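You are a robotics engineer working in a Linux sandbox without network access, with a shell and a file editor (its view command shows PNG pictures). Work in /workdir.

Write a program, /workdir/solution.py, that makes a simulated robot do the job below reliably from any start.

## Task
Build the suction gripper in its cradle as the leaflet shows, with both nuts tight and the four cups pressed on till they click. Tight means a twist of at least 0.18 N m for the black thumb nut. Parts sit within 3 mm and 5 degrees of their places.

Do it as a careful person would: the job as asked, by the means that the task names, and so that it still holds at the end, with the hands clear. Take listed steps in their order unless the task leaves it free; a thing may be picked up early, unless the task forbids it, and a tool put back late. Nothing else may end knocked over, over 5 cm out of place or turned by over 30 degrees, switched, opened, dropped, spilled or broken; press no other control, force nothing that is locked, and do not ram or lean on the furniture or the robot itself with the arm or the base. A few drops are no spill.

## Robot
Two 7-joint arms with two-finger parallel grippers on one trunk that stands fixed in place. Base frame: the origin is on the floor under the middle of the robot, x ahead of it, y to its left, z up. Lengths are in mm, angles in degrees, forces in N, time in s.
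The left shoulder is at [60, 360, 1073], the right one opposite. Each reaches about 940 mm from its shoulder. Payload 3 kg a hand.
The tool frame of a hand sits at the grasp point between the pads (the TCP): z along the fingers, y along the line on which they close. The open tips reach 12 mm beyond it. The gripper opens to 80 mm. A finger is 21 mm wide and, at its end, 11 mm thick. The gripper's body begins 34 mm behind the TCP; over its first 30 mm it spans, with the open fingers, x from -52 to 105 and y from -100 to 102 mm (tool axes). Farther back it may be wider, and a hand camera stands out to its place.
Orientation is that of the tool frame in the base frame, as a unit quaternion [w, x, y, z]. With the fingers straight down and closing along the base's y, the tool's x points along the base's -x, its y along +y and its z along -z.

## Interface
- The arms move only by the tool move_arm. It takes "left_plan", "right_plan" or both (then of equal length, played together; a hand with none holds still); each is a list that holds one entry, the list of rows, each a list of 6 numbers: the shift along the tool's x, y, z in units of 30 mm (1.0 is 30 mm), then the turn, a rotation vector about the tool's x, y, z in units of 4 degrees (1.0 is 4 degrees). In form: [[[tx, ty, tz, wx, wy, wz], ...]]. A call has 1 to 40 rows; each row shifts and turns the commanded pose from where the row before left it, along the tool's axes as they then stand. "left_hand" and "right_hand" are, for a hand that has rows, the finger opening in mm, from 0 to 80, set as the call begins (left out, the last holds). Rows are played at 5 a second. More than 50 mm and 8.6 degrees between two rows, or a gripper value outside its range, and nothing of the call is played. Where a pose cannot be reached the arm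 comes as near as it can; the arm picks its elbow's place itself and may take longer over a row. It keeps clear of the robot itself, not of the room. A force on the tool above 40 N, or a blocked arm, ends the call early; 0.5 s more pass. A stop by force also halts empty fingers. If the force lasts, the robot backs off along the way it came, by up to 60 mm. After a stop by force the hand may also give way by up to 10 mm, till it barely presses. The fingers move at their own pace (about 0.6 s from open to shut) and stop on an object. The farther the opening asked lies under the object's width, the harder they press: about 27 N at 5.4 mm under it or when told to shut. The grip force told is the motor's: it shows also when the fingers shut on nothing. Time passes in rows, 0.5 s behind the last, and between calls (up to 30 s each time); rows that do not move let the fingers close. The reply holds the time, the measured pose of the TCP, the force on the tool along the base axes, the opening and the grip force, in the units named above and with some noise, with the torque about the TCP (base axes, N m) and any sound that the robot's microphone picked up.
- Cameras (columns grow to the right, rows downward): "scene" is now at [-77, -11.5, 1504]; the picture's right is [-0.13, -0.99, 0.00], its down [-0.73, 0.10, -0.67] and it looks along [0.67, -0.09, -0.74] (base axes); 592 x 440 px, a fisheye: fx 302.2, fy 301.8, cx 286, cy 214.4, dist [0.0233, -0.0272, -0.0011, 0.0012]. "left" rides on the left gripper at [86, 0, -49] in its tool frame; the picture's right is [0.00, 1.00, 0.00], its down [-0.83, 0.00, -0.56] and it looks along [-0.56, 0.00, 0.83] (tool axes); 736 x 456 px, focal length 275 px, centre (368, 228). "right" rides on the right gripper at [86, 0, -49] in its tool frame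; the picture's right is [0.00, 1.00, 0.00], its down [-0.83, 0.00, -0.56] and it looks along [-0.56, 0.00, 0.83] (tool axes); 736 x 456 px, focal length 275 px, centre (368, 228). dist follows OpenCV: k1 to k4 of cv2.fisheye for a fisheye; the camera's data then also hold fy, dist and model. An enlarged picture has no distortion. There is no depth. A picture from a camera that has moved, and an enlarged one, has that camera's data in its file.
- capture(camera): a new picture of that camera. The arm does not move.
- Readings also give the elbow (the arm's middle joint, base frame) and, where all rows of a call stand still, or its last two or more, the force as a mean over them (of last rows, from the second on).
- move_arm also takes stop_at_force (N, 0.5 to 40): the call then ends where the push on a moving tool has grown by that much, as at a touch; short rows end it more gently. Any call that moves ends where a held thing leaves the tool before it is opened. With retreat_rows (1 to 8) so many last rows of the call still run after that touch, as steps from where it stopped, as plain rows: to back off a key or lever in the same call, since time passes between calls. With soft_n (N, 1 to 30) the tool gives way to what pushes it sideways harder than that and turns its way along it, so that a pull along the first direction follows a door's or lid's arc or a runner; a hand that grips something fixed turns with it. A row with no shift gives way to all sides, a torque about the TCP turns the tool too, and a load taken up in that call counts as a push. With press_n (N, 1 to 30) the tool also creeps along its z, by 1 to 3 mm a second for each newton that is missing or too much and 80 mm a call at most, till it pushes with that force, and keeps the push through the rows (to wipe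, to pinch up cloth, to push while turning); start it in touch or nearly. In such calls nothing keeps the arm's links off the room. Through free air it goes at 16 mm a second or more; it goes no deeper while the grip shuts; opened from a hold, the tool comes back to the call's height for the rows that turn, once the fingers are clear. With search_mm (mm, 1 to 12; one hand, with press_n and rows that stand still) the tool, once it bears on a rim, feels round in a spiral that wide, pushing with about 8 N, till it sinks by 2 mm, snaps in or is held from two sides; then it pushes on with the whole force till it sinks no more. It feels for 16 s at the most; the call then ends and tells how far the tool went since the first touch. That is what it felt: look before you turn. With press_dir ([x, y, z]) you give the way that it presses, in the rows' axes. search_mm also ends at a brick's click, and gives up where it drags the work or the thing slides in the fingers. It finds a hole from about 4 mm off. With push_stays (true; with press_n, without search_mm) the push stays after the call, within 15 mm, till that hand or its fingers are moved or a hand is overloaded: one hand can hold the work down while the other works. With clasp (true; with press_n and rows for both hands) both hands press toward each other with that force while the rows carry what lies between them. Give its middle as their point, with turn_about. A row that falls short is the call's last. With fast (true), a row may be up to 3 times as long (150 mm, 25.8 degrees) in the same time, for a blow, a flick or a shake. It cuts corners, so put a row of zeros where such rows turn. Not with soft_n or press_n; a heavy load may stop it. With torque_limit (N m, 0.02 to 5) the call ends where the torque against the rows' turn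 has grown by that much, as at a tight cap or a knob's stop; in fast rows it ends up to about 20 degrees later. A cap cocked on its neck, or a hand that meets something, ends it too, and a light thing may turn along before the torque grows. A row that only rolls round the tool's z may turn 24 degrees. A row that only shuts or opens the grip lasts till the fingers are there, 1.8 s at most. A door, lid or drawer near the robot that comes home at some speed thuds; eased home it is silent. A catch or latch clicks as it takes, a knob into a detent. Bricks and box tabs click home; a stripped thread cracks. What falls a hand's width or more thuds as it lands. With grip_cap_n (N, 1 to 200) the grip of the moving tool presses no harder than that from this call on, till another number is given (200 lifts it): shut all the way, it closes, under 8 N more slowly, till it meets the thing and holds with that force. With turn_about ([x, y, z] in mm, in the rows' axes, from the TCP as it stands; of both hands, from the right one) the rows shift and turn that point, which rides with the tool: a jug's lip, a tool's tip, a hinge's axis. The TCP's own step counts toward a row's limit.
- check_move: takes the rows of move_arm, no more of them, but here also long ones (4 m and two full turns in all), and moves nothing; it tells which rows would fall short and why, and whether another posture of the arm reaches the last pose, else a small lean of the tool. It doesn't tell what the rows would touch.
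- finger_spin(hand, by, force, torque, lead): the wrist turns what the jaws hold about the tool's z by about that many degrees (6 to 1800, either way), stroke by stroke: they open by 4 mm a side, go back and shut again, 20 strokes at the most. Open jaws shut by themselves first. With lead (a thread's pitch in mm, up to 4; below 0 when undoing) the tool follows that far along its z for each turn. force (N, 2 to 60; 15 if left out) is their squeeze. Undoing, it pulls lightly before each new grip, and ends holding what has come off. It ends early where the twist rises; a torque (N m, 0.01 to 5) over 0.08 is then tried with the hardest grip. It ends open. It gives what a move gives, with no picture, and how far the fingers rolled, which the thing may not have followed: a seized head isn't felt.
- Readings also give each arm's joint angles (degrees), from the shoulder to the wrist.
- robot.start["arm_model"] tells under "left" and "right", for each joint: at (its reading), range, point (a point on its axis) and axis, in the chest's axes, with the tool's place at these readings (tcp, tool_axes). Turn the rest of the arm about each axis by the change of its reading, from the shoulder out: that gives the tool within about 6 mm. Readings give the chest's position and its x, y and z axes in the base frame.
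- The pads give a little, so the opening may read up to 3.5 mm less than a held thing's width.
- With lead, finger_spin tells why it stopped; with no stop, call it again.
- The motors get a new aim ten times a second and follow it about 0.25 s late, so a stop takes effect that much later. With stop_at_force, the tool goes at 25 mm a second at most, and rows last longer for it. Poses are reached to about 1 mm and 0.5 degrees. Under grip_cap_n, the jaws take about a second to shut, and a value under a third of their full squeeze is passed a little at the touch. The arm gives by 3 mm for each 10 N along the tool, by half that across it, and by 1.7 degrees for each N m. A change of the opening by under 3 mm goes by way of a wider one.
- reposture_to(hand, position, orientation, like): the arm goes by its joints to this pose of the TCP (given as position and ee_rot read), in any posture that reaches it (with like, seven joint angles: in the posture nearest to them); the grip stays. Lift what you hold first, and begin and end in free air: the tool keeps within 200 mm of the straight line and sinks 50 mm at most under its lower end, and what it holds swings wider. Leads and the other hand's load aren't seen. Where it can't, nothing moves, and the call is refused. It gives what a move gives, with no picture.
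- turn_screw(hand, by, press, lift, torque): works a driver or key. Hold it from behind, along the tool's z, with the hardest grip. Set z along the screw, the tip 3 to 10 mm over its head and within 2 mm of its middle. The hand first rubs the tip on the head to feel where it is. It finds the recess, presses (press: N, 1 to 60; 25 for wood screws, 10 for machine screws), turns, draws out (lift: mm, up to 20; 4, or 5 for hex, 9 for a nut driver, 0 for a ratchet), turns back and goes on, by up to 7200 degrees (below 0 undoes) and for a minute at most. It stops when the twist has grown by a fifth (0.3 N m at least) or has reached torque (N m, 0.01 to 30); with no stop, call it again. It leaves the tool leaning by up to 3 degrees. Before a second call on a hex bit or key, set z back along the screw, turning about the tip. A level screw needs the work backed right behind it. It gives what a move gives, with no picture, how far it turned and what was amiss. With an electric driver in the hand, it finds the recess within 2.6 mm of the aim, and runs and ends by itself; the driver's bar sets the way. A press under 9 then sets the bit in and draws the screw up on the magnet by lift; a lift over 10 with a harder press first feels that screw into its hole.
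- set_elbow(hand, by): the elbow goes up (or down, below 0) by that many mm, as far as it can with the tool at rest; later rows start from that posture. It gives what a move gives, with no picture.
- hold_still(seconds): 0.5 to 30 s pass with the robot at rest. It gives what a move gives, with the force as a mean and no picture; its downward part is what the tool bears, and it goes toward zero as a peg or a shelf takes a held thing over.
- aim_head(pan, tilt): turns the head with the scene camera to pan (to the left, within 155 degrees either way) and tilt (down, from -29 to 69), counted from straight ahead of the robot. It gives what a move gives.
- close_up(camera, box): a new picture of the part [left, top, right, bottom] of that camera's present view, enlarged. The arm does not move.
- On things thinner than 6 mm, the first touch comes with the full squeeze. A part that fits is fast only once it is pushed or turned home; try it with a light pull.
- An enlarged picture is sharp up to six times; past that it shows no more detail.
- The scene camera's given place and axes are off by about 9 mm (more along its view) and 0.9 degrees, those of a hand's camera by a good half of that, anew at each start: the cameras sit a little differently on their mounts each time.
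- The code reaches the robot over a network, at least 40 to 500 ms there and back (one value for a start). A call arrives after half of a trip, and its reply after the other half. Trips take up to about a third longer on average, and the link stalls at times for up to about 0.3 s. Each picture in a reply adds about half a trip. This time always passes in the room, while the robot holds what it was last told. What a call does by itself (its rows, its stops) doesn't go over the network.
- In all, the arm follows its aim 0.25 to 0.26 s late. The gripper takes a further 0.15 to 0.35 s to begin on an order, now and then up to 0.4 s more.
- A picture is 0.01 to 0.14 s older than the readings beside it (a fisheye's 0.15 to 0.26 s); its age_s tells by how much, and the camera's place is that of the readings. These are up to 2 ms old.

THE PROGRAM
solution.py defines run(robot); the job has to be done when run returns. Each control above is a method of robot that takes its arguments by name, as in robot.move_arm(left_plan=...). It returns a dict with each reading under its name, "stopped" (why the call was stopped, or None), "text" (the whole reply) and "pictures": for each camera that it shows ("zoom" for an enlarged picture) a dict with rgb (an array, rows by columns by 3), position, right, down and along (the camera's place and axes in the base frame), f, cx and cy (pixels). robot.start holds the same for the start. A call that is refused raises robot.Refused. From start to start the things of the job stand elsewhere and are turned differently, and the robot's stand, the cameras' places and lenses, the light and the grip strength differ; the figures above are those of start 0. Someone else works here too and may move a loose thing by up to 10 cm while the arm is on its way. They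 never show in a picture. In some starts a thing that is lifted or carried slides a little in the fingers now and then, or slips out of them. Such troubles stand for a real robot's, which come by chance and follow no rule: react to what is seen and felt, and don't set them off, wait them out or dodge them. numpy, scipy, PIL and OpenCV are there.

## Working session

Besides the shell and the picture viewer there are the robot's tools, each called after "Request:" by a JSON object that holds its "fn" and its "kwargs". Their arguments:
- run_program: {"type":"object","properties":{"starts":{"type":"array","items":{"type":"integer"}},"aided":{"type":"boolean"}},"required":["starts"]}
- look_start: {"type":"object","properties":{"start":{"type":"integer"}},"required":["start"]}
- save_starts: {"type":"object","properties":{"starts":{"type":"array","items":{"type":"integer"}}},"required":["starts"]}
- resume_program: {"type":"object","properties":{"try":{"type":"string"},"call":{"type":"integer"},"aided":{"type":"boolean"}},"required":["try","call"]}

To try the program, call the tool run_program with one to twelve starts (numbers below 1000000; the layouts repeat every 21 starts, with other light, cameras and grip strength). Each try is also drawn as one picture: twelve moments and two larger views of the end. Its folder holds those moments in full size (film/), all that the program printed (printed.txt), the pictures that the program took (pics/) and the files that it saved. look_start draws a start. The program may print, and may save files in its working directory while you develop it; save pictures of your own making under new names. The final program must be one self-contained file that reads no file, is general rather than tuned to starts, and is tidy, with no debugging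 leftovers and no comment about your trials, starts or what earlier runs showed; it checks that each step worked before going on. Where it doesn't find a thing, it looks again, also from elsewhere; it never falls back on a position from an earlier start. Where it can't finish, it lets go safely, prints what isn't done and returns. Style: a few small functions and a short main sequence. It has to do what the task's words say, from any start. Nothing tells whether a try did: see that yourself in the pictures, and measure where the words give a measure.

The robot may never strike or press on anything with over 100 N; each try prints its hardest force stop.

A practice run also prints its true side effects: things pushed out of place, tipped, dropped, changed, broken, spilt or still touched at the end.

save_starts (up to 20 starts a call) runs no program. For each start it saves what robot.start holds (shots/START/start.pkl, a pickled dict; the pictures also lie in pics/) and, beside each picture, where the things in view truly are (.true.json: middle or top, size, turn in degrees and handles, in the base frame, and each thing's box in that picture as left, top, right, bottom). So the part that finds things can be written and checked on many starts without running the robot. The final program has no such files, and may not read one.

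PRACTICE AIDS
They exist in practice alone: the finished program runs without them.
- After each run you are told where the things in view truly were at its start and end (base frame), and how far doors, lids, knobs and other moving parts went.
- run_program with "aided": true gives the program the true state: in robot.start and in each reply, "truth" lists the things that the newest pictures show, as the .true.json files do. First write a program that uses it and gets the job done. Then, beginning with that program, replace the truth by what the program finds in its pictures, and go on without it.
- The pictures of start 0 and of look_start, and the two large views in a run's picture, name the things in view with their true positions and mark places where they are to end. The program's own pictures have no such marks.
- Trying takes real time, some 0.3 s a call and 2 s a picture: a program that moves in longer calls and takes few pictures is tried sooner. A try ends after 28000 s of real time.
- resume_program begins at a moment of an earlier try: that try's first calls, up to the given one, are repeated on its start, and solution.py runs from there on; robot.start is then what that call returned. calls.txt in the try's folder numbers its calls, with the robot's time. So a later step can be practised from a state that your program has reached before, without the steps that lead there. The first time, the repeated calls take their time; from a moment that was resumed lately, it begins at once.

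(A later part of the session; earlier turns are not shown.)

```bash
cd /workdir && ls -la . dev dev/src runs && wc -l dev/src/*.py
```

```text
.:
total 92
drwxr-xr-x  8 agent agent  4096 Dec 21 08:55 .
drwxr-xr-x 22 root  root   4096 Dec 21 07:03 ..
drwxr-xr-x  2 agent agent  4096 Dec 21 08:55 __pycache__
drwxr-xr-x  5 agent agent  4096 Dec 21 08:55 dev
drwxr-xr-x  2 agent agent  4096 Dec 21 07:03 pics
drwxr-xr-x 17 agent agent  4096 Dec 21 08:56 runs
drwxr-xr-x 22 agent agent  4096 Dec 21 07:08 shots
-rw-r--r--  1 agent agent 54514 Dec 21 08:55 solution.py
drwxr-xr-x  3 agent agent  4096 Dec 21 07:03 start0

dev:
total 68
drwxr-xr-x 5 agent agent 4096 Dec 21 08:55 .
drwxr-xr-x 8 agent agent 4096 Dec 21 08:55 ..
-rw-r--r-- 1 agent agent  240 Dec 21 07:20 M10.npy
-rwxr-xr-x 1 agent agent  288 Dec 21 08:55 build.sh
-rw-r--r-- 1 agent agent 3623 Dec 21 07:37 cal5.pkl
-rw-r--r-- 1 agent agent 2296 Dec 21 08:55 debug.py
drwxr-xr-x 2 agent agent 4096 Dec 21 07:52 exp
-rw-r--r-- 1 agent agent  997 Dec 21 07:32 exp.py
-rw-r--r-- 1 agent agent 1458 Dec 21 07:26 gather.py
-rw-r--r-- 1 agent agent 2350 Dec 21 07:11 lib0.py
-rw-r--r-- 1 agent agent  176 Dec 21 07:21 m0.npy
-rw-r--r-- 1 agent agent  542 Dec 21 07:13 mont.py
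-rw-r--r-- 1 agent agent 2134 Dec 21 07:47 offline.py
-rw-r--r-- 1 agent agent  773 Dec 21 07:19 pic.py
-rw-r--r-- 1 agent agent 2360 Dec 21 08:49 plantest.py
drwxr-xr-x 2 agent agent 4096 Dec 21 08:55 src
drwxr-xr-x 2 agent agent 4096 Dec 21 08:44 src_v0

dev/src:
total 72
drwxr-xr-x 2 agent agent  4096 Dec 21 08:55 .
drwxr-xr-x 5 agent agent  4096 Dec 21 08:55 ..
-rw-r--r-- 1 agent agent  3349 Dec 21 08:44 10_base.py
-rw-r--r-- 1 agent agent  7309 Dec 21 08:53 15_parts.py
-rw-r--r-- 1 agent agent  1403 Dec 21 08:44 20_view.py
-rw-r--r-- 1 agent agent 11024 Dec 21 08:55 25_see.py
-rw-r--r-- 1 agent agent  3048 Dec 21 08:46 28_bench.py
-rw-r--r-- 1 agent agent  7839 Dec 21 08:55 30_hand.py
-rw-r--r-- 1 agent agent  5068 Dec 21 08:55 40_plan.py
-rw-r--r-- 1 agent agent  5458 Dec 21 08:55 50_look.py
-rw-r--r-- 1 agent agent  7720 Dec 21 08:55 60_steps.py

runs:
total 68
drwxr-xr-x 17 agent agent 4096 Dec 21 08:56 .
drwxr-xr-x  8 agent agent 4096 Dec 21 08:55 ..
drwxr-xr-x  4 agent agent 4096 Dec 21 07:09 002_start0
drwxr-xr-x  4 agent agent 4096 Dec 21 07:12 003_start0
drwxr-xr-x  4 agent agent 4096 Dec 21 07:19 004_start10
drwxr-xr-x  4 agent agent 4096 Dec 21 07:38 005_start0
drwxr-xr-x  4 agent agent 4096 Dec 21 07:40 005_start14
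drwxr-xr-x  4 agent agent 4096 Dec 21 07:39 005_start2
drwxr-xr-x  4 agent agent 4096 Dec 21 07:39 005_start3
drwxr-xr-x  4 agent agent 4096 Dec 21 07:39 005_start6
drwxr-xr-x  4 agent agent 4096 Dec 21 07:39 005_start7
drwxr-xr-x  4 agent agent 4096 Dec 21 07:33 006_start17
drwxr-xr-x  4 agent agent 4096 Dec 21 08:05 007_start1
drwxr-xr-x  4 agent agent 4096 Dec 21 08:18 008_start1
drwxr-xr-x  4 agent agent 4096 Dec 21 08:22 009_start1
drwxr-xr-x  4 agent agent 4096 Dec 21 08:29 010_start1
drwxr-xr-x  4 agent agent 4096 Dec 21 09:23 011_start2
  104 dev/src/10_base.py
  135 dev/src/15_parts.py
   34 dev/src/20_view.py
  205 dev/src/25_see.py
   61 dev/src/28_bench.py
  147 dev/src/30_hand.py
   98 dev/src/40_plan.py
  110 dev/src/50_look.py
  192 dev/src/60_steps.py
 1086 total
```

```bash
cd /workdir && cat dev/src/10_base.py dev/src/15_parts.py dev/src/20_view.py
```

```text
"""Build the suction gripper in its cradle: bars, thumb nuts, sleeves, cups.

The hand cameras are calibrated on the cradle's screws. Parts are found by colour and
measured by fitting their outlines. Each one is taken with a grip that keeps the hand
clear of everything else, measured again in the fingers and felt onto its pin. A part
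that lies over, or that no hand can bring to its place in one go, is first stood on bare wood.
"""
from collections import namedtuple
from itertools import product

import cv2
import numpy as np
from scipy.linalg import block_diag
from scipy.ndimage import distance_transform_edt, maximum_filter
from scipy.optimize import least_squares
from scipy.spatial.transform import Rotation

TABLE = 740.0                       # height of the bench top
UP = np.array([0.0, 0.0, 1.0])
DOWN = np.diag([-1.0, 1.0, -1.0])   # fingers straight down, camera toward the robot


class Failed(Exception):
    """A step did not work."""


# ---------------------------------------------------------------- geometry

def rotation(vector):
    return Rotation.from_rotvec(vector, degrees=True).as_matrix()


def turn(axis, degrees):
    return rotation(np.multiply.outer(degrees, np.eye(3)["xyz".index(axis)]))


def unit(v):
    return v / np.maximum(np.linalg.norm(v, axis=-1, keepdims=True), 1e-9)


def swing(a, b):
    """The rotation vector of the shortest turn from the direction a to b."""
    axis = np.cross(a, b)
    return unit(axis) * np.degrees(np.arctan2(np.linalg.norm(axis), a @ b))


def bearing(v):
    return np.degrees(np.arctan2(v[..., 1], v[..., 0]))


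def tilt(direction):
    return np.degrees(np.arccos(np.clip(direction[..., 2], -1, 1)))


def ramp(value, low, high):
    return np.clip((value - low) / (high - low), 0, 1)


def grid(*axes):
    return np.stack(np.meshgrid(*axes, indexing="ij"), -1).astype(float)


def slab(*ranges):
    """Points, at most 7 mm apart, that fill a box."""
    return grid(*(np.linspace(a, b, int(np.ceil((b - a) / 7)) + 1) for a, b in ranges)).reshape(-1, 3)


def column(x, y, radius, low, high):
    """The corners of an upright post."""
    a = np.linspace(0, 2 * np.pi, 12, endpoint=False)
    return np.vstack([np.c_[x + radius * np.cos(a), y + radius * np.sin(a), z + 0 * a] for z in (low, high)])


def line(a, b, spacing):
    """Points along a line, and the stretch that each stands for."""
    count = int(np.linalg.norm(b - a) / spacing) + 1
    return a + np.outer((np.arange(count) + 0.5) / count, b - a), np.tile((b - a) / count, (count, 1))


class Pose(namedtuple("Pose", "p R")):
    """A place and axes, or a row of them; a @ b chains two poses."""

    def __matmul__(self, other):
        return Pose(self.p + (self.R @ other.p[..., None])[..., 0], self.R @ other.R)

    def inverse(self):
        return Pose(-self.R.T @ self.p, self.R.T)

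    def apply(self, points):
        return np.asarray(points, float) @ self.R.T + self.p

    def spread(self, points):
        """The points, as they lie at each of a row of poses."""
        return points @ self.R.swapaxes(1, 2) + self.p[:, None]

    def pick(self, index):
        return Pose(self.p[index], self.R[index])

    def raised(self, by):
        return Pose(self.p + np.multiply.outer(by, UP), self.R)


def pose(x, y, z, yaw=0.0):
    return Pose(np.array([x, y, z], float), turn("z", yaw))


# ---------------------------------------------------------------- the parts

class Lathe:
    """A solid of revolution about z, from its outer and inner (radius, height) profiles."""

    def __init__(self, outer, inner, holes=(), x=0.0):
        self.outer, self.inner, self.centre = np.array(outer, float), np.array(inner, float), np.array([x, 0, 0])
        self.rings = [*outer, *holes]

    def contains(self, points):
        r, z = np.hypot(points[..., 0] - self.centre[0], points[..., 1]), points[..., 2]
        outer = np.interp(z, self.outer[:, 1], self.outer[:, 0], left=0, right=0)
        return (r < outer - 0.25) & (r > np.interp(z, self.inner[:, 1], self.inner[:, 0]) + 0.1)

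    def edges(self, eye):
        """Points on the rings and on the outline of the walls, with the stretch that each stands for."""
        eye = eye - self.centre
        for r, z in self.rings:
            a = np.linspace(0, 2 * np.pi, int(16 + 2 * r), endpoint=False)
            yield (np.c_[r * np.cos(a), r * np.sin(a), z + 0 * a] + self.centre,
                   np.c_[-np.sin(a), np.cos(a), 0 * a] * max(r * a[1], 1.5))
        for (r0, z0), (r1, z1) in zip(self.outer, self.outer[1:]):
            c = (r0 + (r1 - r0) / (z1 - z0) * (eye[2] - z0)) / (np.hypot(eye[0], eye[1]) + 1e-9)
            for a in np.arctan2(eye[1], eye[0]) + np.arccos(c) * np.array([-1, 1]) if abs(c) < 1 else ():
                ends = np.array([[r * np.cos(a), r * np.sin(a), z] for r, z in ((r0, z0), (r1, z1))])
                yield line(*(ends + self.centre), 1.5)


class Block:
    """A box that stands on the origin."""

    def __init__(self, *size):
        self.half = np.array(size) / 2

    def contains(self, points):
        return (np.abs(points - self.half * UP) < self.half - 0.2).all(-1)

    def edges(self, eye):
        corners = (grid(*[(-1, 1)] * 3).reshape(-1, 3) + UP) * self.half
        for i, k in product(range(8), (1, 2, 4)):
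            if not i & k:
                yield line(corners[i], corners[i + k], 4)


# Where the pads take a part, how wide it is there, and how far they may lean when it goes onto its pin.
Grip = namedtuple("Grip", "pose width lean")


class Kind:
    """A kind of part, with its origin in the middle of its underside.

    colour: a measure of red, green and blue, relative to the bench's, and the range in which it tells the part
    rests: the tilts at which it can lie; symmetry: the turn about its axis after which it is the same
    seats: its places in the cradle; entry: how far the pin stands above such a place
    """

    def __init__(self, name, pieces, colour, rests, symmetry, grips, seats, entry):
        self.name, self.pieces, self.colour, self.rests = name, pieces, colour, rests
        self.grips, self.width, self.seats, self.entry = grips, grips[0].width, seats, entry
        self.spins = Pose(np.zeros(3), turn("z", np.arange(0, 360, symmetry)))
        self.hulls = [np.vstack([points for points, _ in piece.edges(1e4 * UP)]) for piece in pieces]
        self.points = np.vstack(self.hulls)
        self.middle = self.points[:, 2].max() / 2 * UP
        self.radius = np.linalg.norm(self.points - self.middle, axis=1).max()

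    def crosses(self, points, rays, steps):
        """Whether the ray from each point passes through the part, in the part's axes."""
        sight = points[:, None] + rays[:, None] * steps[:, None]
        return np.any([piece.contains(sight).any(1) for piece in self.pieces], 0)

    def outline(self, where, view):
        """The edge points that the camera sees, the directions across them and their lengths."""
        eye = where.inverse().apply(view.camera.p)
        points, stretches = map(np.vstack, zip(*(e for piece in self.pieces for e in piece.edges(eye))))
        rays = unit(eye - points)
        across = np.cross(rays, stretches)
        length = np.linalg.norm(across, axis=1)
        seen = ~self.crosses(points, rays, np.geomspace(0.6, 40, 30)) & (length > 0.3)
        return where.apply(points[seen]), unit(across[seen]) @ where.R.T, length[seen]

    def likeness(self, colours, wood):
        """How much these colours are the part's: 0 and 1 are the ends of the telling range."""
        measure, low, high = self.colour
        return (measure(*np.moveaxis((colours + 3) / wood, -1, 0)) - low) / (high - low)

    def resting(self, R, x, y, floor):
        """The part turned by R, with its middle over x, y and its lowest point on the floor."""
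        place = (np.array([x, y, 0]) - R @ self.middle) * (1, 1, 0)
        return Pose(place, R).raised(floor - (R[..., 2, :] @ self.points.T).min(-1))


class Part:
    """A part of some kind, where it was seen and how well."""

    def __init__(self, kind, where, score=1.0):
        self.kind, self.pose, self.score = kind, where, score
        self.middle, self.points, self.tilt = where.apply(kind.middle), where.apply(kind.points), tilt(where.R[:, 2])

    def covers(self, other):
        return np.linalg.norm((self.points - other.middle)[:, :2], axis=1).min() < 0.4 * other.kind.width + 3


# The cradle with the beam, from its middle on the bench.
PLATE = np.array([84.0, 115.0, 8.0])
SCREWS = np.array([(x, y, 8.9) for x in (-74.5, 74.5) for y in (-104.5, 104.5)] + [(0, -13, 44.6), (0, 13, 44.6)])
STUDS = [(0, -78), (0, 78)]
STEMS = [(x, y) for x in (-60, 60) for _, y in STUDS]
FIXTURES = ([slab((-15, 15), (-97, 97), (33, 49)), column(0, 0, 38, 8, 16), column(0, 0, 22, 8, 35)]
            + [column(x, y, 9, 8, 44) for x, y in STEMS] + [column(x, y, 4, 44, 64) for x, y in STUDS]
            + [slab((-24, 24), (y - 7, y + 7), (8, 42)) for y in (-47, 47)])

BAR = Kind("cup bar",
           pieces=[Block(150, 22, 12), Lathe([(4, 11.9), (4, 12)], [(5, 0)])]
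           + [Lathe([(4, 12), (4, 38), (2.6, 40)], [(-1, 0)], x=x) for x in (-60, 60)],
           colour=(lambda r, g, b: np.log(b / r), 0.8, 1.15), rests=(0, 90), symmetry=180,
           grips=[Grip(pose(32, 0, 15), 22, 10)] + [Grip(pose(60, 0, 30, yaw), 8, -1) for yaw in (-90, 90)],
           seats=[(*xy, 44) for xy in STUDS], entry=19)
NUT = Kind("thumb nut",
           pieces=[Lathe([(7.5, 0), (7.5, 6), (13.85, 6.1), (13.85, 17)], [(3.3, 0)], [(3.3, 0), (3.3, 17)])],
           colour=(lambda r, g, b: -np.log(np.maximum(r, b * 0.7)), 0.55, 1.3), rests=(0, 45, 90, 180), symmetry=15,
           grips=[Grip(pose(0, 0, 17), 27, 0)], seats=[(*xy, 56) for xy in STUDS], entry=7)
SLEEVE = Kind("sleeve",
              pieces=[Lathe([(8, 0), (8, 18)], [(4.5, 0)], [(4.5, 0), (4.5, 18)])],
              colour=(lambda r, g, b: 0.45 - np.abs(np.log(b / r) - 0.45) + np.log(np.minimum(r / 0.8, 1)), 0.05, 0.25),
              rests=(0, 90), symmetry=15,
              grips=[Grip(pose(0, 0, 15), 16, 20), Grip(Pose(9 * UP, turn("x", 90)), 18, -1)],
              seats=[(*xy, 56) for xy in STEMS], entry=28)
CUP = Kind("cup",
           pieces=[Lathe([(9, 0), (9, 12.5), (13.5, 17), (10, 21.2), (19, 30.5), (19, 31.5)],
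                         [(4, 0), (4, 10), (2.5, 22), (17, 31.5)], [(4, 0), (2.5, 22)])],
           colour=(lambda r, g, b: np.log(r / g), 0.35, 0.65), rests=(0, 70, 180), symmetry=15,
           grips=[Grip(pose(0, 0, 27), 38, 20)], seats=[(*xy, 74) for xy in STEMS], entry=10)
KINDS = (BAR, NUT, SLEEVE, CUP)     # in the leaflet's order

# ---------------------------------------------------------------- pictures

def camera_pose(picture):
    axes = np.array([picture["right"], picture["down"], picture["along"]]).T
    return Pose(np.array(picture["position"]), Rotation.from_matrix(axes).as_matrix())


class View:
    """A picture, with its camera's pose corrected by the error of the mount."""

    def __init__(self, picture, given, mount):
        self.image = picture["rgb"].astype(np.float32)
        self.f, self.centre = picture["f"], np.array([picture["cx"], picture["cy"]]) - 0.5
        self.given = given
        self.remount(mount)

    def remount(self, mount):
        self.camera = self.given @ Pose(mount[:3], rotation(mount[3:]))

    def pixels(self, points):
        q = self.camera.inverse().apply(points)
        return q[..., :2] / np.maximum(q[..., 2:], 1.0) * self.f + self.centre

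    def sample(self, points):
        """The colours at a 2-D array of points in the room; nan where the picture tells nothing."""
        uv = self.pixels(points).astype(np.float32)
        return cv2.remap(self.image, uv[..., 0], uv[..., 1], cv2.INTER_LINEAR, borderValue=(np.nan,) * 3)

    def blank(self, points):
        """Leave out the part of the picture that these points span."""
        hull = cv2.convexHull(np.rint(self.pixels(points)).astype(np.int32))
        cv2.fillConvexPoly(self.image, hull, (np.nan,) * 3)
```

```bash
cd /workdir && cat dev/src/25_see.py dev/src/28_bench.py dev/src/30_hand.py
```

```text
def bench_colour(view):
    """The colour of the wood, as the median of the yellowish pixels."""
    r, g, b = view.image.transpose(2, 0, 1)
    return np.median(view.image[(g > 1.15 * b) & (r > 0.9 * g) & (r < 1.35 * g) & (g > 50)], axis=0)


def top_view(view, middle, half, cell, z):
    """The picture laid onto a level plane: the plane's points and their colours."""
    steps = np.arange(-half, half + cell / 2, cell)
    points = grid(middle[0] + steps, middle[1] + steps, [z])[:, :, 0]
    return points, view.sample(points)


def find_cradle(view, wood):
    """The cradle's rough pose, as a dark rectangle of its size amid wood; or None."""
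    points, colours = top_view(view, (750, 0), 450, 4, TABLE + PLATE[2])
    dark = np.nan_to_num(ramp((colours / wood)[..., 0], 0.7, 0.45) - 0.5).astype(np.float32)
    spots = grid(*[np.arange(-170, 171, 4)] * 2, [0])[:, :, 0]
    best = (0.5, None)
    for yaw in range(-90, 90, 3):
        local = np.abs(spots @ turn("z", yaw))
        outside = (local - PLATE)[..., :2].max(-1)
        inner, outer = (outside < 0) & (local[..., 0] > 45), (outside > 0) & (outside < 25)
        match = cv2.filter2D(dark, -1, inner / inner.sum() - outer / outer.sum(), borderType=cv2.BORDER_CONSTANT)
        if match.max() > best[0]:
            best = (match.max(), pose(*points.reshape(-1, 3)[match.argmax()][:2], TABLE, yaw))
    return best[1]


def screw_match(view, near, within):
    """Points around a place, and how much each looks like the dark socket of a screw."""
    points, colours = top_view(view, near, within + 3.2, 0.2, near[2])
    radius = np.linalg.norm(grid(*[np.arange(-16, 17) * 0.2] * 2), axis=-1)
    grey = np.nan_to_num(colours.mean(-1))
    match = cv2.matchTemplate(grey, ramp(radius, 1.4, 2).astype(np.float32), cv2.TM_CCOEFF_NORMED,
                              mask=(radius < 3.3).astype(np.float32))
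    contrast = cv2.blur(grey, (25, 25)) - cv2.blur(grey, (9, 9))
    return points[16:-16, 16:-16], np.where(np.abs(match) <= 1, match, 0) * (contrast[16:-16, 16:-16] > 8)


def find_screws(view, cradle, within):
    """The number and pixel of each of the cradle's screws that the view shows."""
    maps = [screw_match(view, screw, within) for screw in cradle.apply(SCREWS)]
    votes = sum(maximum_filter(ramp(match, 0.6, 0.9), 41) for _, match in maps)
    i, j = np.unravel_index(cv2.blur(votes, (21, 21)).argmax(), votes.shape)
    window = np.s_[max(i - 30, 0):i + 31, max(j - 30, 0):j + 31]
    for number, (points, match) in enumerate(maps):
        if match[window].max() > 0.8:
            weight = np.maximum(match[window] - match[window].max() + 0.05, 0)
            yield number, view.pixels(np.tensordot(weight, points[window], 2) / weight.sum())


def calibrate(views, rough):
    """The error of the camera's mount and the cradle's pose, from the screws in several views; None if too few show."""
    def unpack(x):
        for view in views:
            view.remount(x[:6])
        return rough @ pose(*x[6:])

    def errors(x):
        screws = unpack(x).apply(SCREWS)
        return np.concatenate([view.pixels(screws[i]) - pixel for view, i, pixel in seen] + [x / 30])

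    x = np.zeros(10)
    for within in (45, 4):
        cradle = unpack(x)
        seen = [(view, *screw) for view in views for screw in find_screws(view, cradle, within)]
        for scale in (10, 2, 0.5):
            x = least_squares(errors, x, loss="cauchy", f_scale=scale).x
    if (np.abs(errors(x)[:-10]).reshape(-1, 2).max(1) < 1.2).sum() < 3 * len(views):
        return np.zeros(6), None
    return x[:6], unpack(x)


def edge_offsets(view, points, across, reach):
    """How far the nearest clear edge lies from each point, and how clear it is (0 to 1)."""
    pixel = np.linalg.norm(points[0] - view.camera.p) / view.f
    step = max(reach / 12, pixel / 2)
    width = int(np.ceil(max(0.2, pixel) / step))
    count = int(np.ceil(reach / step)) + 1
    offsets = np.arange(-count - width, count + width + 1) * step
    along = np.cross(across, unit(points - view.camera.p))
    lines = points[:, None] + across[:, None] * offsets[:, None]
    shade = np.log(np.mean([view.sample(lines + along[:, None] * s) for s in (-0.35, 0, 0.35)], 0) + 20)
    contrast = np.nan_to_num(np.linalg.norm(shade[:, 2 * width:] - shade[:, :-2 * width], axis=-1))
    before, peak, after = contrast[:, :-2], contrast[:, 1:-1], contrast[:, 2:]
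    offsets = offsets[width + 1:-width - 1] + step * np.clip((after - before) / (4 * peak - 2 * (before + after) + 1e-6), -0.5, 0.5)
    clear = np.tanh(peak / 0.2) * (peak >= before) * (peak > after)
    pick = np.arange(len(points)), (clear * np.exp(-(offsets / reach) ** 2)).argmax(1)
    return offsets[pick], clear[pick]


def fit(kind, where, views, play, reaches=(3, 2, 1.2, 0.8, 0.6, 0.6)):
    """Move the part's outline onto the edges in the views; returns how well it fits, and the pose.

    play is how far the part may be from where it is thought: a 6 x 6 matrix whose
    columns are its shifts (mm) and turns about its middle (degrees), in base axes.
    """
    stiffness, moved = np.linalg.inv(play), np.zeros(6)
    for reach in reaches:
        middle, lines = where.apply(kind.middle), []
        for view in views:
            points, across, length = kind.outline(where, view)
            lines.append(np.c_[across, np.radians(np.cross(points - middle, across)), length,
                               np.c_[edge_offsets(view, points, across, reach)]])
        lines = np.vstack(lines)
        slope, (length, offset, clear), step = lines[:, :6], lines[:, 6:].T, np.zeros(6)
        for _ in range(4):
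            weight = clear * np.sqrt(length / 2) / (1 + ((offset - slope @ step) / (0.3 * reach)) ** 2) / reach
            step = np.linalg.lstsq(np.vstack([slope * weight[:, None], stiffness]),
                                   np.r_[offset * weight, -stiffness @ moved], rcond=None)[0]
        moved += step
        R = rotation(step[3:]) @ where.R
        where = Pose(middle + step[:3] - R @ kind.middle, R)
    return np.average(clear * np.exp(-((offset - slope @ step) / 0.5) ** 2), weights=length), where


def search(kind, guesses, view, within):
    """Slide each guess across the picture; the three whose outlines meet the most edges."""
    middle = guesses[0].apply(kind.middle)
    ray = unit(middle - view.camera.p)
    axes = (rotation(swing(view.camera.R[:, 2], ray)) @ view.camera.R)[:, :2]
    cell, half = 0.5, int(2 * (kind.radius + within + 12))
    patch = view.sample(middle + grid(*[np.arange(-half, half + 1) * cell] * 2) @ axes.T)
    shade = cv2.GaussianBlur(np.log(patch + 20), (7, 7), 1.2)
    slopes = np.nan_to_num(np.stack(np.gradient(shade, axis=(0, 1)), -1))
    slope = np.take_along_axis(slopes, (slopes ** 2).sum(-1).argmax(-1)[..., None, None], 2)[:, :, 0]
    slope = slope[..., 0] + 1j * slope[..., 1]
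    field = np.exp(2j * np.angle(slope)) * np.tanh(np.abs(slope) / 0.04)
    shifts = grid(*[np.arange(-2 * within, 2 * within + 1, 2)] * 2).reshape(-1, 2).astype(int)
    ranked = []
    for guess in guesses:
        points, across, length = kind.outline(guess, view)
        rays = points - view.camera.p
        spots = (rays * ((middle - view.camera.p) @ ray / (rays @ ray))[:, None]) @ axes / cell + half
        spots = np.clip(np.rint(spots).astype(int) + shifts[:, None], 0, 2 * half)
        match = (field[spots[..., 0], spots[..., 1]] * np.exp(-2j * np.angle(across @ axes @ [1, 1j]))).real @ length / length.sum()
        shift = axes @ shifts[match.argmax()] * cell
        ranked.append((match.max(), Pose(guess.p + shift - ray * shift[2] / ray[2], guess.R)))
    return [guess for _, guess in sorted(ranked, key=lambda r: -r[0])[:3]]


def stands_out(kind, where, view, wood):
    """The share of the silhouette along which the inside has more of the part's colour than the outside."""
    points, across, length = kind.outline(where, view)
    sides = points + across * np.array([1.3, -1.3])[:, None, None]
    rays = unit(view.camera.p - points) @ where.R
    inside = np.array([kind.crosses(where.inverse().apply(side), rays, np.arange(-30, 30.0)) for side in sides])
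    like = kind.likeness(view.sample(sides), wood)
    sign = inside[0] * 1 - inside[1]
    better = ramp(np.nan_to_num((like[0] - like[1]) * sign), 0, 0.2) * (np.where(inside[0], *like) > -0.5)
    return np.average(better, weights=length * np.abs(sign) + 1e-6)


def candidates(kind, view, wood, middle, half):
    """Places where the picture has a patch of the kind's colour, each with the headings worth trying."""
    points, colours = top_view(view, middle, half + kind.radius + 20, 2, TABLE + min(kind.middle[2] + 2, 16))
    like = np.nan_to_num(ramp(kind.likeness(colours, wood), 0, 1)).astype(np.float32)
    if kind is BAR:
        count, labels = cv2.connectedComponents(cv2.dilate((like > 0.5).astype(np.uint8), np.ones((5, 5))))
        for label in range(1, count):
            blob = points[(labels == label) & (like > 0.5)]
            if len(blob) > 300:
                (x, y), (a, b), angle = cv2.minAreaRect(blob[:, :2].astype(np.float32))
                yield (x, y), [angle + 90 * (a < b) + flip for flip in (0, 180)]
        return
    size = kind.width / 7
    blobs = cv2.GaussianBlur(like, None, size) - cv2.GaussianBlur(like, None, 2 * size)
    peaks = (blobs == maximum_filter(blobs, int(3 * size))) & (blobs > 0.06)
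    peaks &= (np.abs(points - middle)[..., :2] <= half + 10).all(-1)
    for point in points[peaks][np.argsort(-blobs[peaks])[:10]]:
        yield point[:2], range(0, 360, 20)


RESTING = np.diag([10, 10, 4, 3, 3, 10.0])


def identify(kind, view, wood, x, y, headings):
    """The part of that kind, upright or not, that best explains the picture at a place."""
    parts = []
    for rests in (kind.rests[:1], kind.rests[1:]):
        guesses = [kind.resting(turn("z", heading) @ turn("x", rest), x, y, TABLE + 4)
                   for rest in rests for heading in (headings if rest % 180 else headings[:1])]
        for guess in search(kind, guesses, view, 10):
            score, where = fit(kind, guess, [view], RESTING)
            parts.append(Part(kind, where, score * stands_out(kind, where, view, wood) * (0.87 if rests[0] else 1)))
        if parts[0].score > 0.6:
            break
    return max(parts, key=lambda part: part.score)


def find_parts(kind, view, wood, middle, half):
    """The loose parts of that kind that the view shows around a point."""
    parts = [identify(kind, view, wood, x, y, headings) for (x, y), headings in candidates(kind, view, wood, middle, half)]
    return [part for part in parts if part.score > 0.25]


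def distinct(parts):
    """The best of those findings that claim the same place; a bar or a cup is not mistaken for another kind."""
    kept = []
    for part in sorted(parts, key=lambda part: -part.score - (part.kind in (BAR, CUP))):
        if not any(part.covers(other) or other.covers(part) for other in kept):
            kept.append(part)
    return kept


# ---------------------------------------------------------------- the bench

class Bench:
    """What is known of the bench: the cradle, the bare wood, the loose parts and the mounted ones."""
    CELL = 2
    SPOTS = grid(np.arange(300, 1200, CELL), np.arange(-800, 800, CELL), [TABLE])[:, :, 0]

    def __init__(self):
        self.cradle, self.loose, self.mounted, self.bumps = None, [], [], []
        self.bare = np.zeros(self.SPOTS.shape[:2], bool)

    def cells(self, points):
        index = np.rint((points - self.SPOTS[0, 0])[..., :2] / self.CELL).astype(int)
        return tuple(np.moveaxis(np.clip(index, 0, np.subtract(self.bare.shape, 1)), -1, 0))

    def note_wood(self, view, wood):
        r, g, b = np.moveaxis(cv2.blur(view.sample(self.SPOTS), (2, 2)) / wood + 0.01, -1, 0)
        self.bare |= (np.abs(np.log(b / r)) < 0.15) & (np.abs(np.log(r / g)) < 0.07) & (r > 0.5)

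    def hulls(self, parts):
        return ([self.cradle.apply(hull) for hull in FIXTURES]
                + [part.pose.apply(hull) for part in parts for hull in part.kind.hulls])

    def hide(self, view, but=None):
        """Leave what has been built out of a picture."""
        for hull in self.hulls(part for part in self.mounted if part is not but):
            view.blank(hull)

    def within(self, point):
        """Whether a point is in the part of the bench where things are laid out."""
        x, y, _ = self.cradle.inverse().apply(point)
        return -240 < x < 255 and abs(y) < 640

    def ground(self, but=None):
        """The height of all that stands on the bench; behind the parts, what isn't wood counts as a steep slope."""
        heights = np.zeros(self.bare.shape, np.float32)
        if self.cradle is not None:
            behind = self.cradle.inverse().apply(self.SPOTS)[..., 0] > 245
            heights += np.minimum(2 * self.CELL * distance_transform_edt(behind & ~self.bare), 280)
            plate = self.cradle.apply(grid((-1, 1), (-1, 1), [1]).reshape(-1, 3) * PLATE)
            hulls = self.hulls(part for part in self.loose + self.mounted if part is not but)
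            for hull in sorted([plate, *hulls, *self.bumps], key=lambda hull: hull[:, 2].max()):
                corners = cv2.convexHull(np.column_stack(self.cells(hull)[::-1]).astype(np.int32))
                cv2.fillConvexPoly(heights, corners, float(hull[:, 2].max() - TABLE))
        return Ground(self, heights + TABLE)


class Ground:
    """Heights on the bench, with all things widened by a small and by a generous margin."""

    def __init__(self, bench, heights):
        self.bench = bench
        self.maps = [cv2.dilate(heights, cv2.getStructuringElement(cv2.MORPH_ELLIPSE, (n, n))) for n in (3, 11)]
        self.room = bench.CELL * distance_transform_edt(bench.bare & (heights <= TABLE))

    def clearance(self, points):
        """How far each set of points stays above everything, for both margins."""
        cells = self.bench.cells(points)
        return [(points[..., 2] - heights[cells]).min(-1) for heights in self.maps]


# ---------------------------------------------------------------- the arms

PAD = np.array([10.5, 0, 12])       # half of a pad, in the tool's axes
FINGER = np.vstack([slab((-10.5, 10.5), (0, 11), (-12, 12)), slab((-10.5, 10.5), (5, 25), (-34, -27))])
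PALM = np.vstack([slab((-20, 20), (-103, 103), (-34, -34)), slab((-32, 32), (-103, 103), (-48, -48)),
                  slab((-52, -28), (-16, 16), (-39, -39)), slab((32, 100), (-16, 16), (-48, -48)),
                  slab((116, 116), (-16, 16), (-71, -71))])
GAP = 18                            # how much wider than a part the fingers open
STILL = [0.0] * 6


def fingers(opening):
    return [(FINGER + (0, opening / 2, 0)) * (1, side, 1) for side in (-1, 1)]


class Hand:
    """One arm with its gripper and camera."""
    STRETCH = 715.0                 # shoulder to wrist, nearly straight

    def __init__(self, robot, bench, name):
        self.robot, self.bench, self.name = robot, bench, name
        self.side = 1 if name == "left" else -1
        self.shoulder = np.array(robot.start["chest position"]) + robot.start["arm_model"][name]["point"][0]
        self.reply = robot.start
        self.camera = self.pose.inverse() @ camera_pose(robot.start["pictures"][name])
        self.mount, self.cradle, self.wood = np.zeros(6), None, None
        self.load, self.parked, self.clicked = None, False, False

    def reading(self, what):
        return self.reply[f"{self.name}_{what}"]

    @property
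    def pose(self):
        w, x, y, z = self.reading("ee_rot")
        return Pose(np.array(self.reading("position")), Rotation.from_quat([x, y, z, w]).as_matrix())

    def roll(self, p, R):
        """The tool's turn about the vertical, from the middle of the wrist's range."""
        yaw = np.degrees(np.arctan2(-R[..., 1, 0] - R[..., 0, 1], R[..., 1, 1] - R[..., 0, 0]))
        return (yaw - bearing(p - self.shoulder) + 45 * self.side + 180) % 360 - 180

    def slack(self, p, R):
        """How far the arm is from being stretched out at these tool poses."""
        z = R[..., 2]
        arm = p - 207 * z - self.shoulder
        along = (arm * z).sum(-1)
        across = np.linalg.norm(arm - along[..., None] * z, axis=-1)
        return self.STRETCH - np.hypot(along, across - 88)

    def effort(self, tools, opening, ground):
        """How awkward each of a row of tool poses is; inf where the arm can't take it or the hand would touch."""
        z, out = tools.R[..., 2], unit((tools.p - self.shoulder) * (1, 1, 0))
        outward, sideways = (np.degrees(np.arcsin((z * way).sum(-1))) for way in (out, np.cross(UP, out)))
        slack, roll, lean = self.slack(*tools), np.abs(self.roll(*tools)), tilt(-z)
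        able = (slack > 0) & (lean < 46) & (roll + np.abs(sideways) < 155) & (outward < np.maximum(5, 55 - 0.18 * slack))
        effort = np.where(able, lean + roll / 20 + 10 * ramp(slack, 25, 0) + 40 * ramp(slack, 6, 0), np.inf)
        near, wide = ground.clearance(tools.pick(able).spread(np.vstack([*fingers(opening), PALM])))
        effort[able] += np.where(near > 1, 12 * (wide < 1), np.inf)
        return effort

    def between(self, start, goal, step):
        """The poses on the way to a goal, which keep the wrist within its range."""
        ends = [np.r_[q.p, swing(-UP, q.R[:, 2]), self.roll(*q) + bearing(q.p - self.shoulder) - 45 * self.side]
                for q in (start, goal)]
        change = ends[1] - ends[0]
        way = np.linspace(*ends, int(max(np.linalg.norm(change[:3]) / step, np.linalg.norm(change[3:]) / 7)) + 2)
        return Pose(way[:, :3], rotation(way[:, 3:6]) @ turn("z", way[:, 6]) @ DOWN)

    def call(self, control, **arguments):
        """Use a control of the robot; returns why it was stopped, or None."""
        self.reply, self.parked = control(**arguments), False
        self.clicked |= "snap" in self.reply["text"]
        if self.load and abs(self.reading("opening") - self.load.width) > 5:
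            kind, self.load = self.load.kind, None
            raise Failed(f"the {kind.name} has left the fingers")
        return self.reply["stopped"]

    def play(self, rows, opening=None, **options):
        if opening is not None:
            options[f"{self.name}_hand"] = float(opening)
        for first in range(0, len(rows), 40):
            if self.call(self.robot.move_arm, **{f"{self.name}_plan": [rows[first:first + 40]]}, **options):
                break
        return self.reply["stopped"]

    def rows(self, path, step):
        rows = []
        for start, goal in zip([self.pose, *path], path):
            way = self.between(start, goal, step)
            for i in range(len(way.p) - 1):
                row = way.pick(i).inverse() @ way.pick(i + 1)
                rows.append([*(row.p / 30).tolist(), *(Rotation.from_matrix(row.R).as_rotvec(degrees=True) / 4).tolist()])
            rows.append(STILL)
        return rows + [STILL]

    def move(self, *path, step=35, **options):
        stopped = self.play(self.rows(path, step), **options)
        if stopped:
            raise Failed(f"the {self.name} arm was {stopped}")

    def feel(self, goal, step, force):
        """Move until the goal or a touch; returns whether something was touched."""
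        return bool(self.play(self.rows([goal], step), stop_at_force=force))

    def travel(self, goal, **options):
        """Go up, across and down to the goal, high enough for the hand and its load to clear everything."""
        ends = [q.raised(TABLE - q.p[2]) for q in (self.pose, goal)]
        load = [self.load.held.apply(self.load.kind.points)] if self.load else []
        points = self.between(*ends, 8).spread(np.vstack([*fingers(self.reading("opening")), *fingers(80), PALM, *load]))
        height = 15 + max(-self.bench.ground().clearance(points)[1].min(), TABLE + 45 - points[..., 2].min())
        rise, fall = (end.raised(height) for end in ends)
        self.move(*[rise] * int(rise.p[2] > self.pose.p[2]), *[fall] * int(fall.p[2] > goal.p[2]), goal, **options)

    def park(self):
        if not self.parked:
            self.travel(Pose(np.array([400, 420 * self.side, TABLE + 300]), DOWN))
        self.parked = True

    def picture(self, target, span):
        """An enlarged picture that shows at least span mm around the target."""
        x, y, depth = (self.pose @ self.camera).inverse().apply(target)
        half = np.clip(275 * span / depth / 2, 38, 228) * np.array([736 / 456, 1])
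        middle = np.clip(np.array([x, y]) * 275 / depth + (368, 228), half, (736, 456) - half)
        box = [int(round(v)) for v in (*(middle - half), *(middle + half))]
        picture = self.robot.close_up(camera=self.name, box=box)["pictures"]["zoom"]
        axes = camera_pose(picture).R
        view = View(picture, Pose(self.pose.p + axes @ self.camera.R.T @ self.camera.p, axes), self.mount)
        for finger in () if self.load else fingers(self.reading("opening") - 3) + fingers(self.reading("opening") + 3):
            view.blank(self.pose.apply(finger * (1.15, 1, 1) + UP))
        return view

    def viewpoint(self, target, distance, around, lean):
        """A tool pose that aims the camera at the target, leaning out as far as the reach demands."""
        out = bearing(target - self.shoulder)
        for extra in range(0, 41, 4):
            R = turn("z", out) @ turn("y", -extra) @ turn("z", -around * self.side) @ turn("y", lean) @ DOWN
            eye, along = R @ self.camera.p, R @ self.camera.R[:, 2]
            p = target - eye - along * max(distance, (target[2] - eye[2] - TABLE - 135) / along[2])
            if self.slack(p, R) > 15:
                break
        return Pose(p, R)

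    def look(self, target, span, distance, around=0, lean=0):
        self.travel(self.viewpoint(target, distance, around, lean), opening=80)
        return self.picture(target, span)
```

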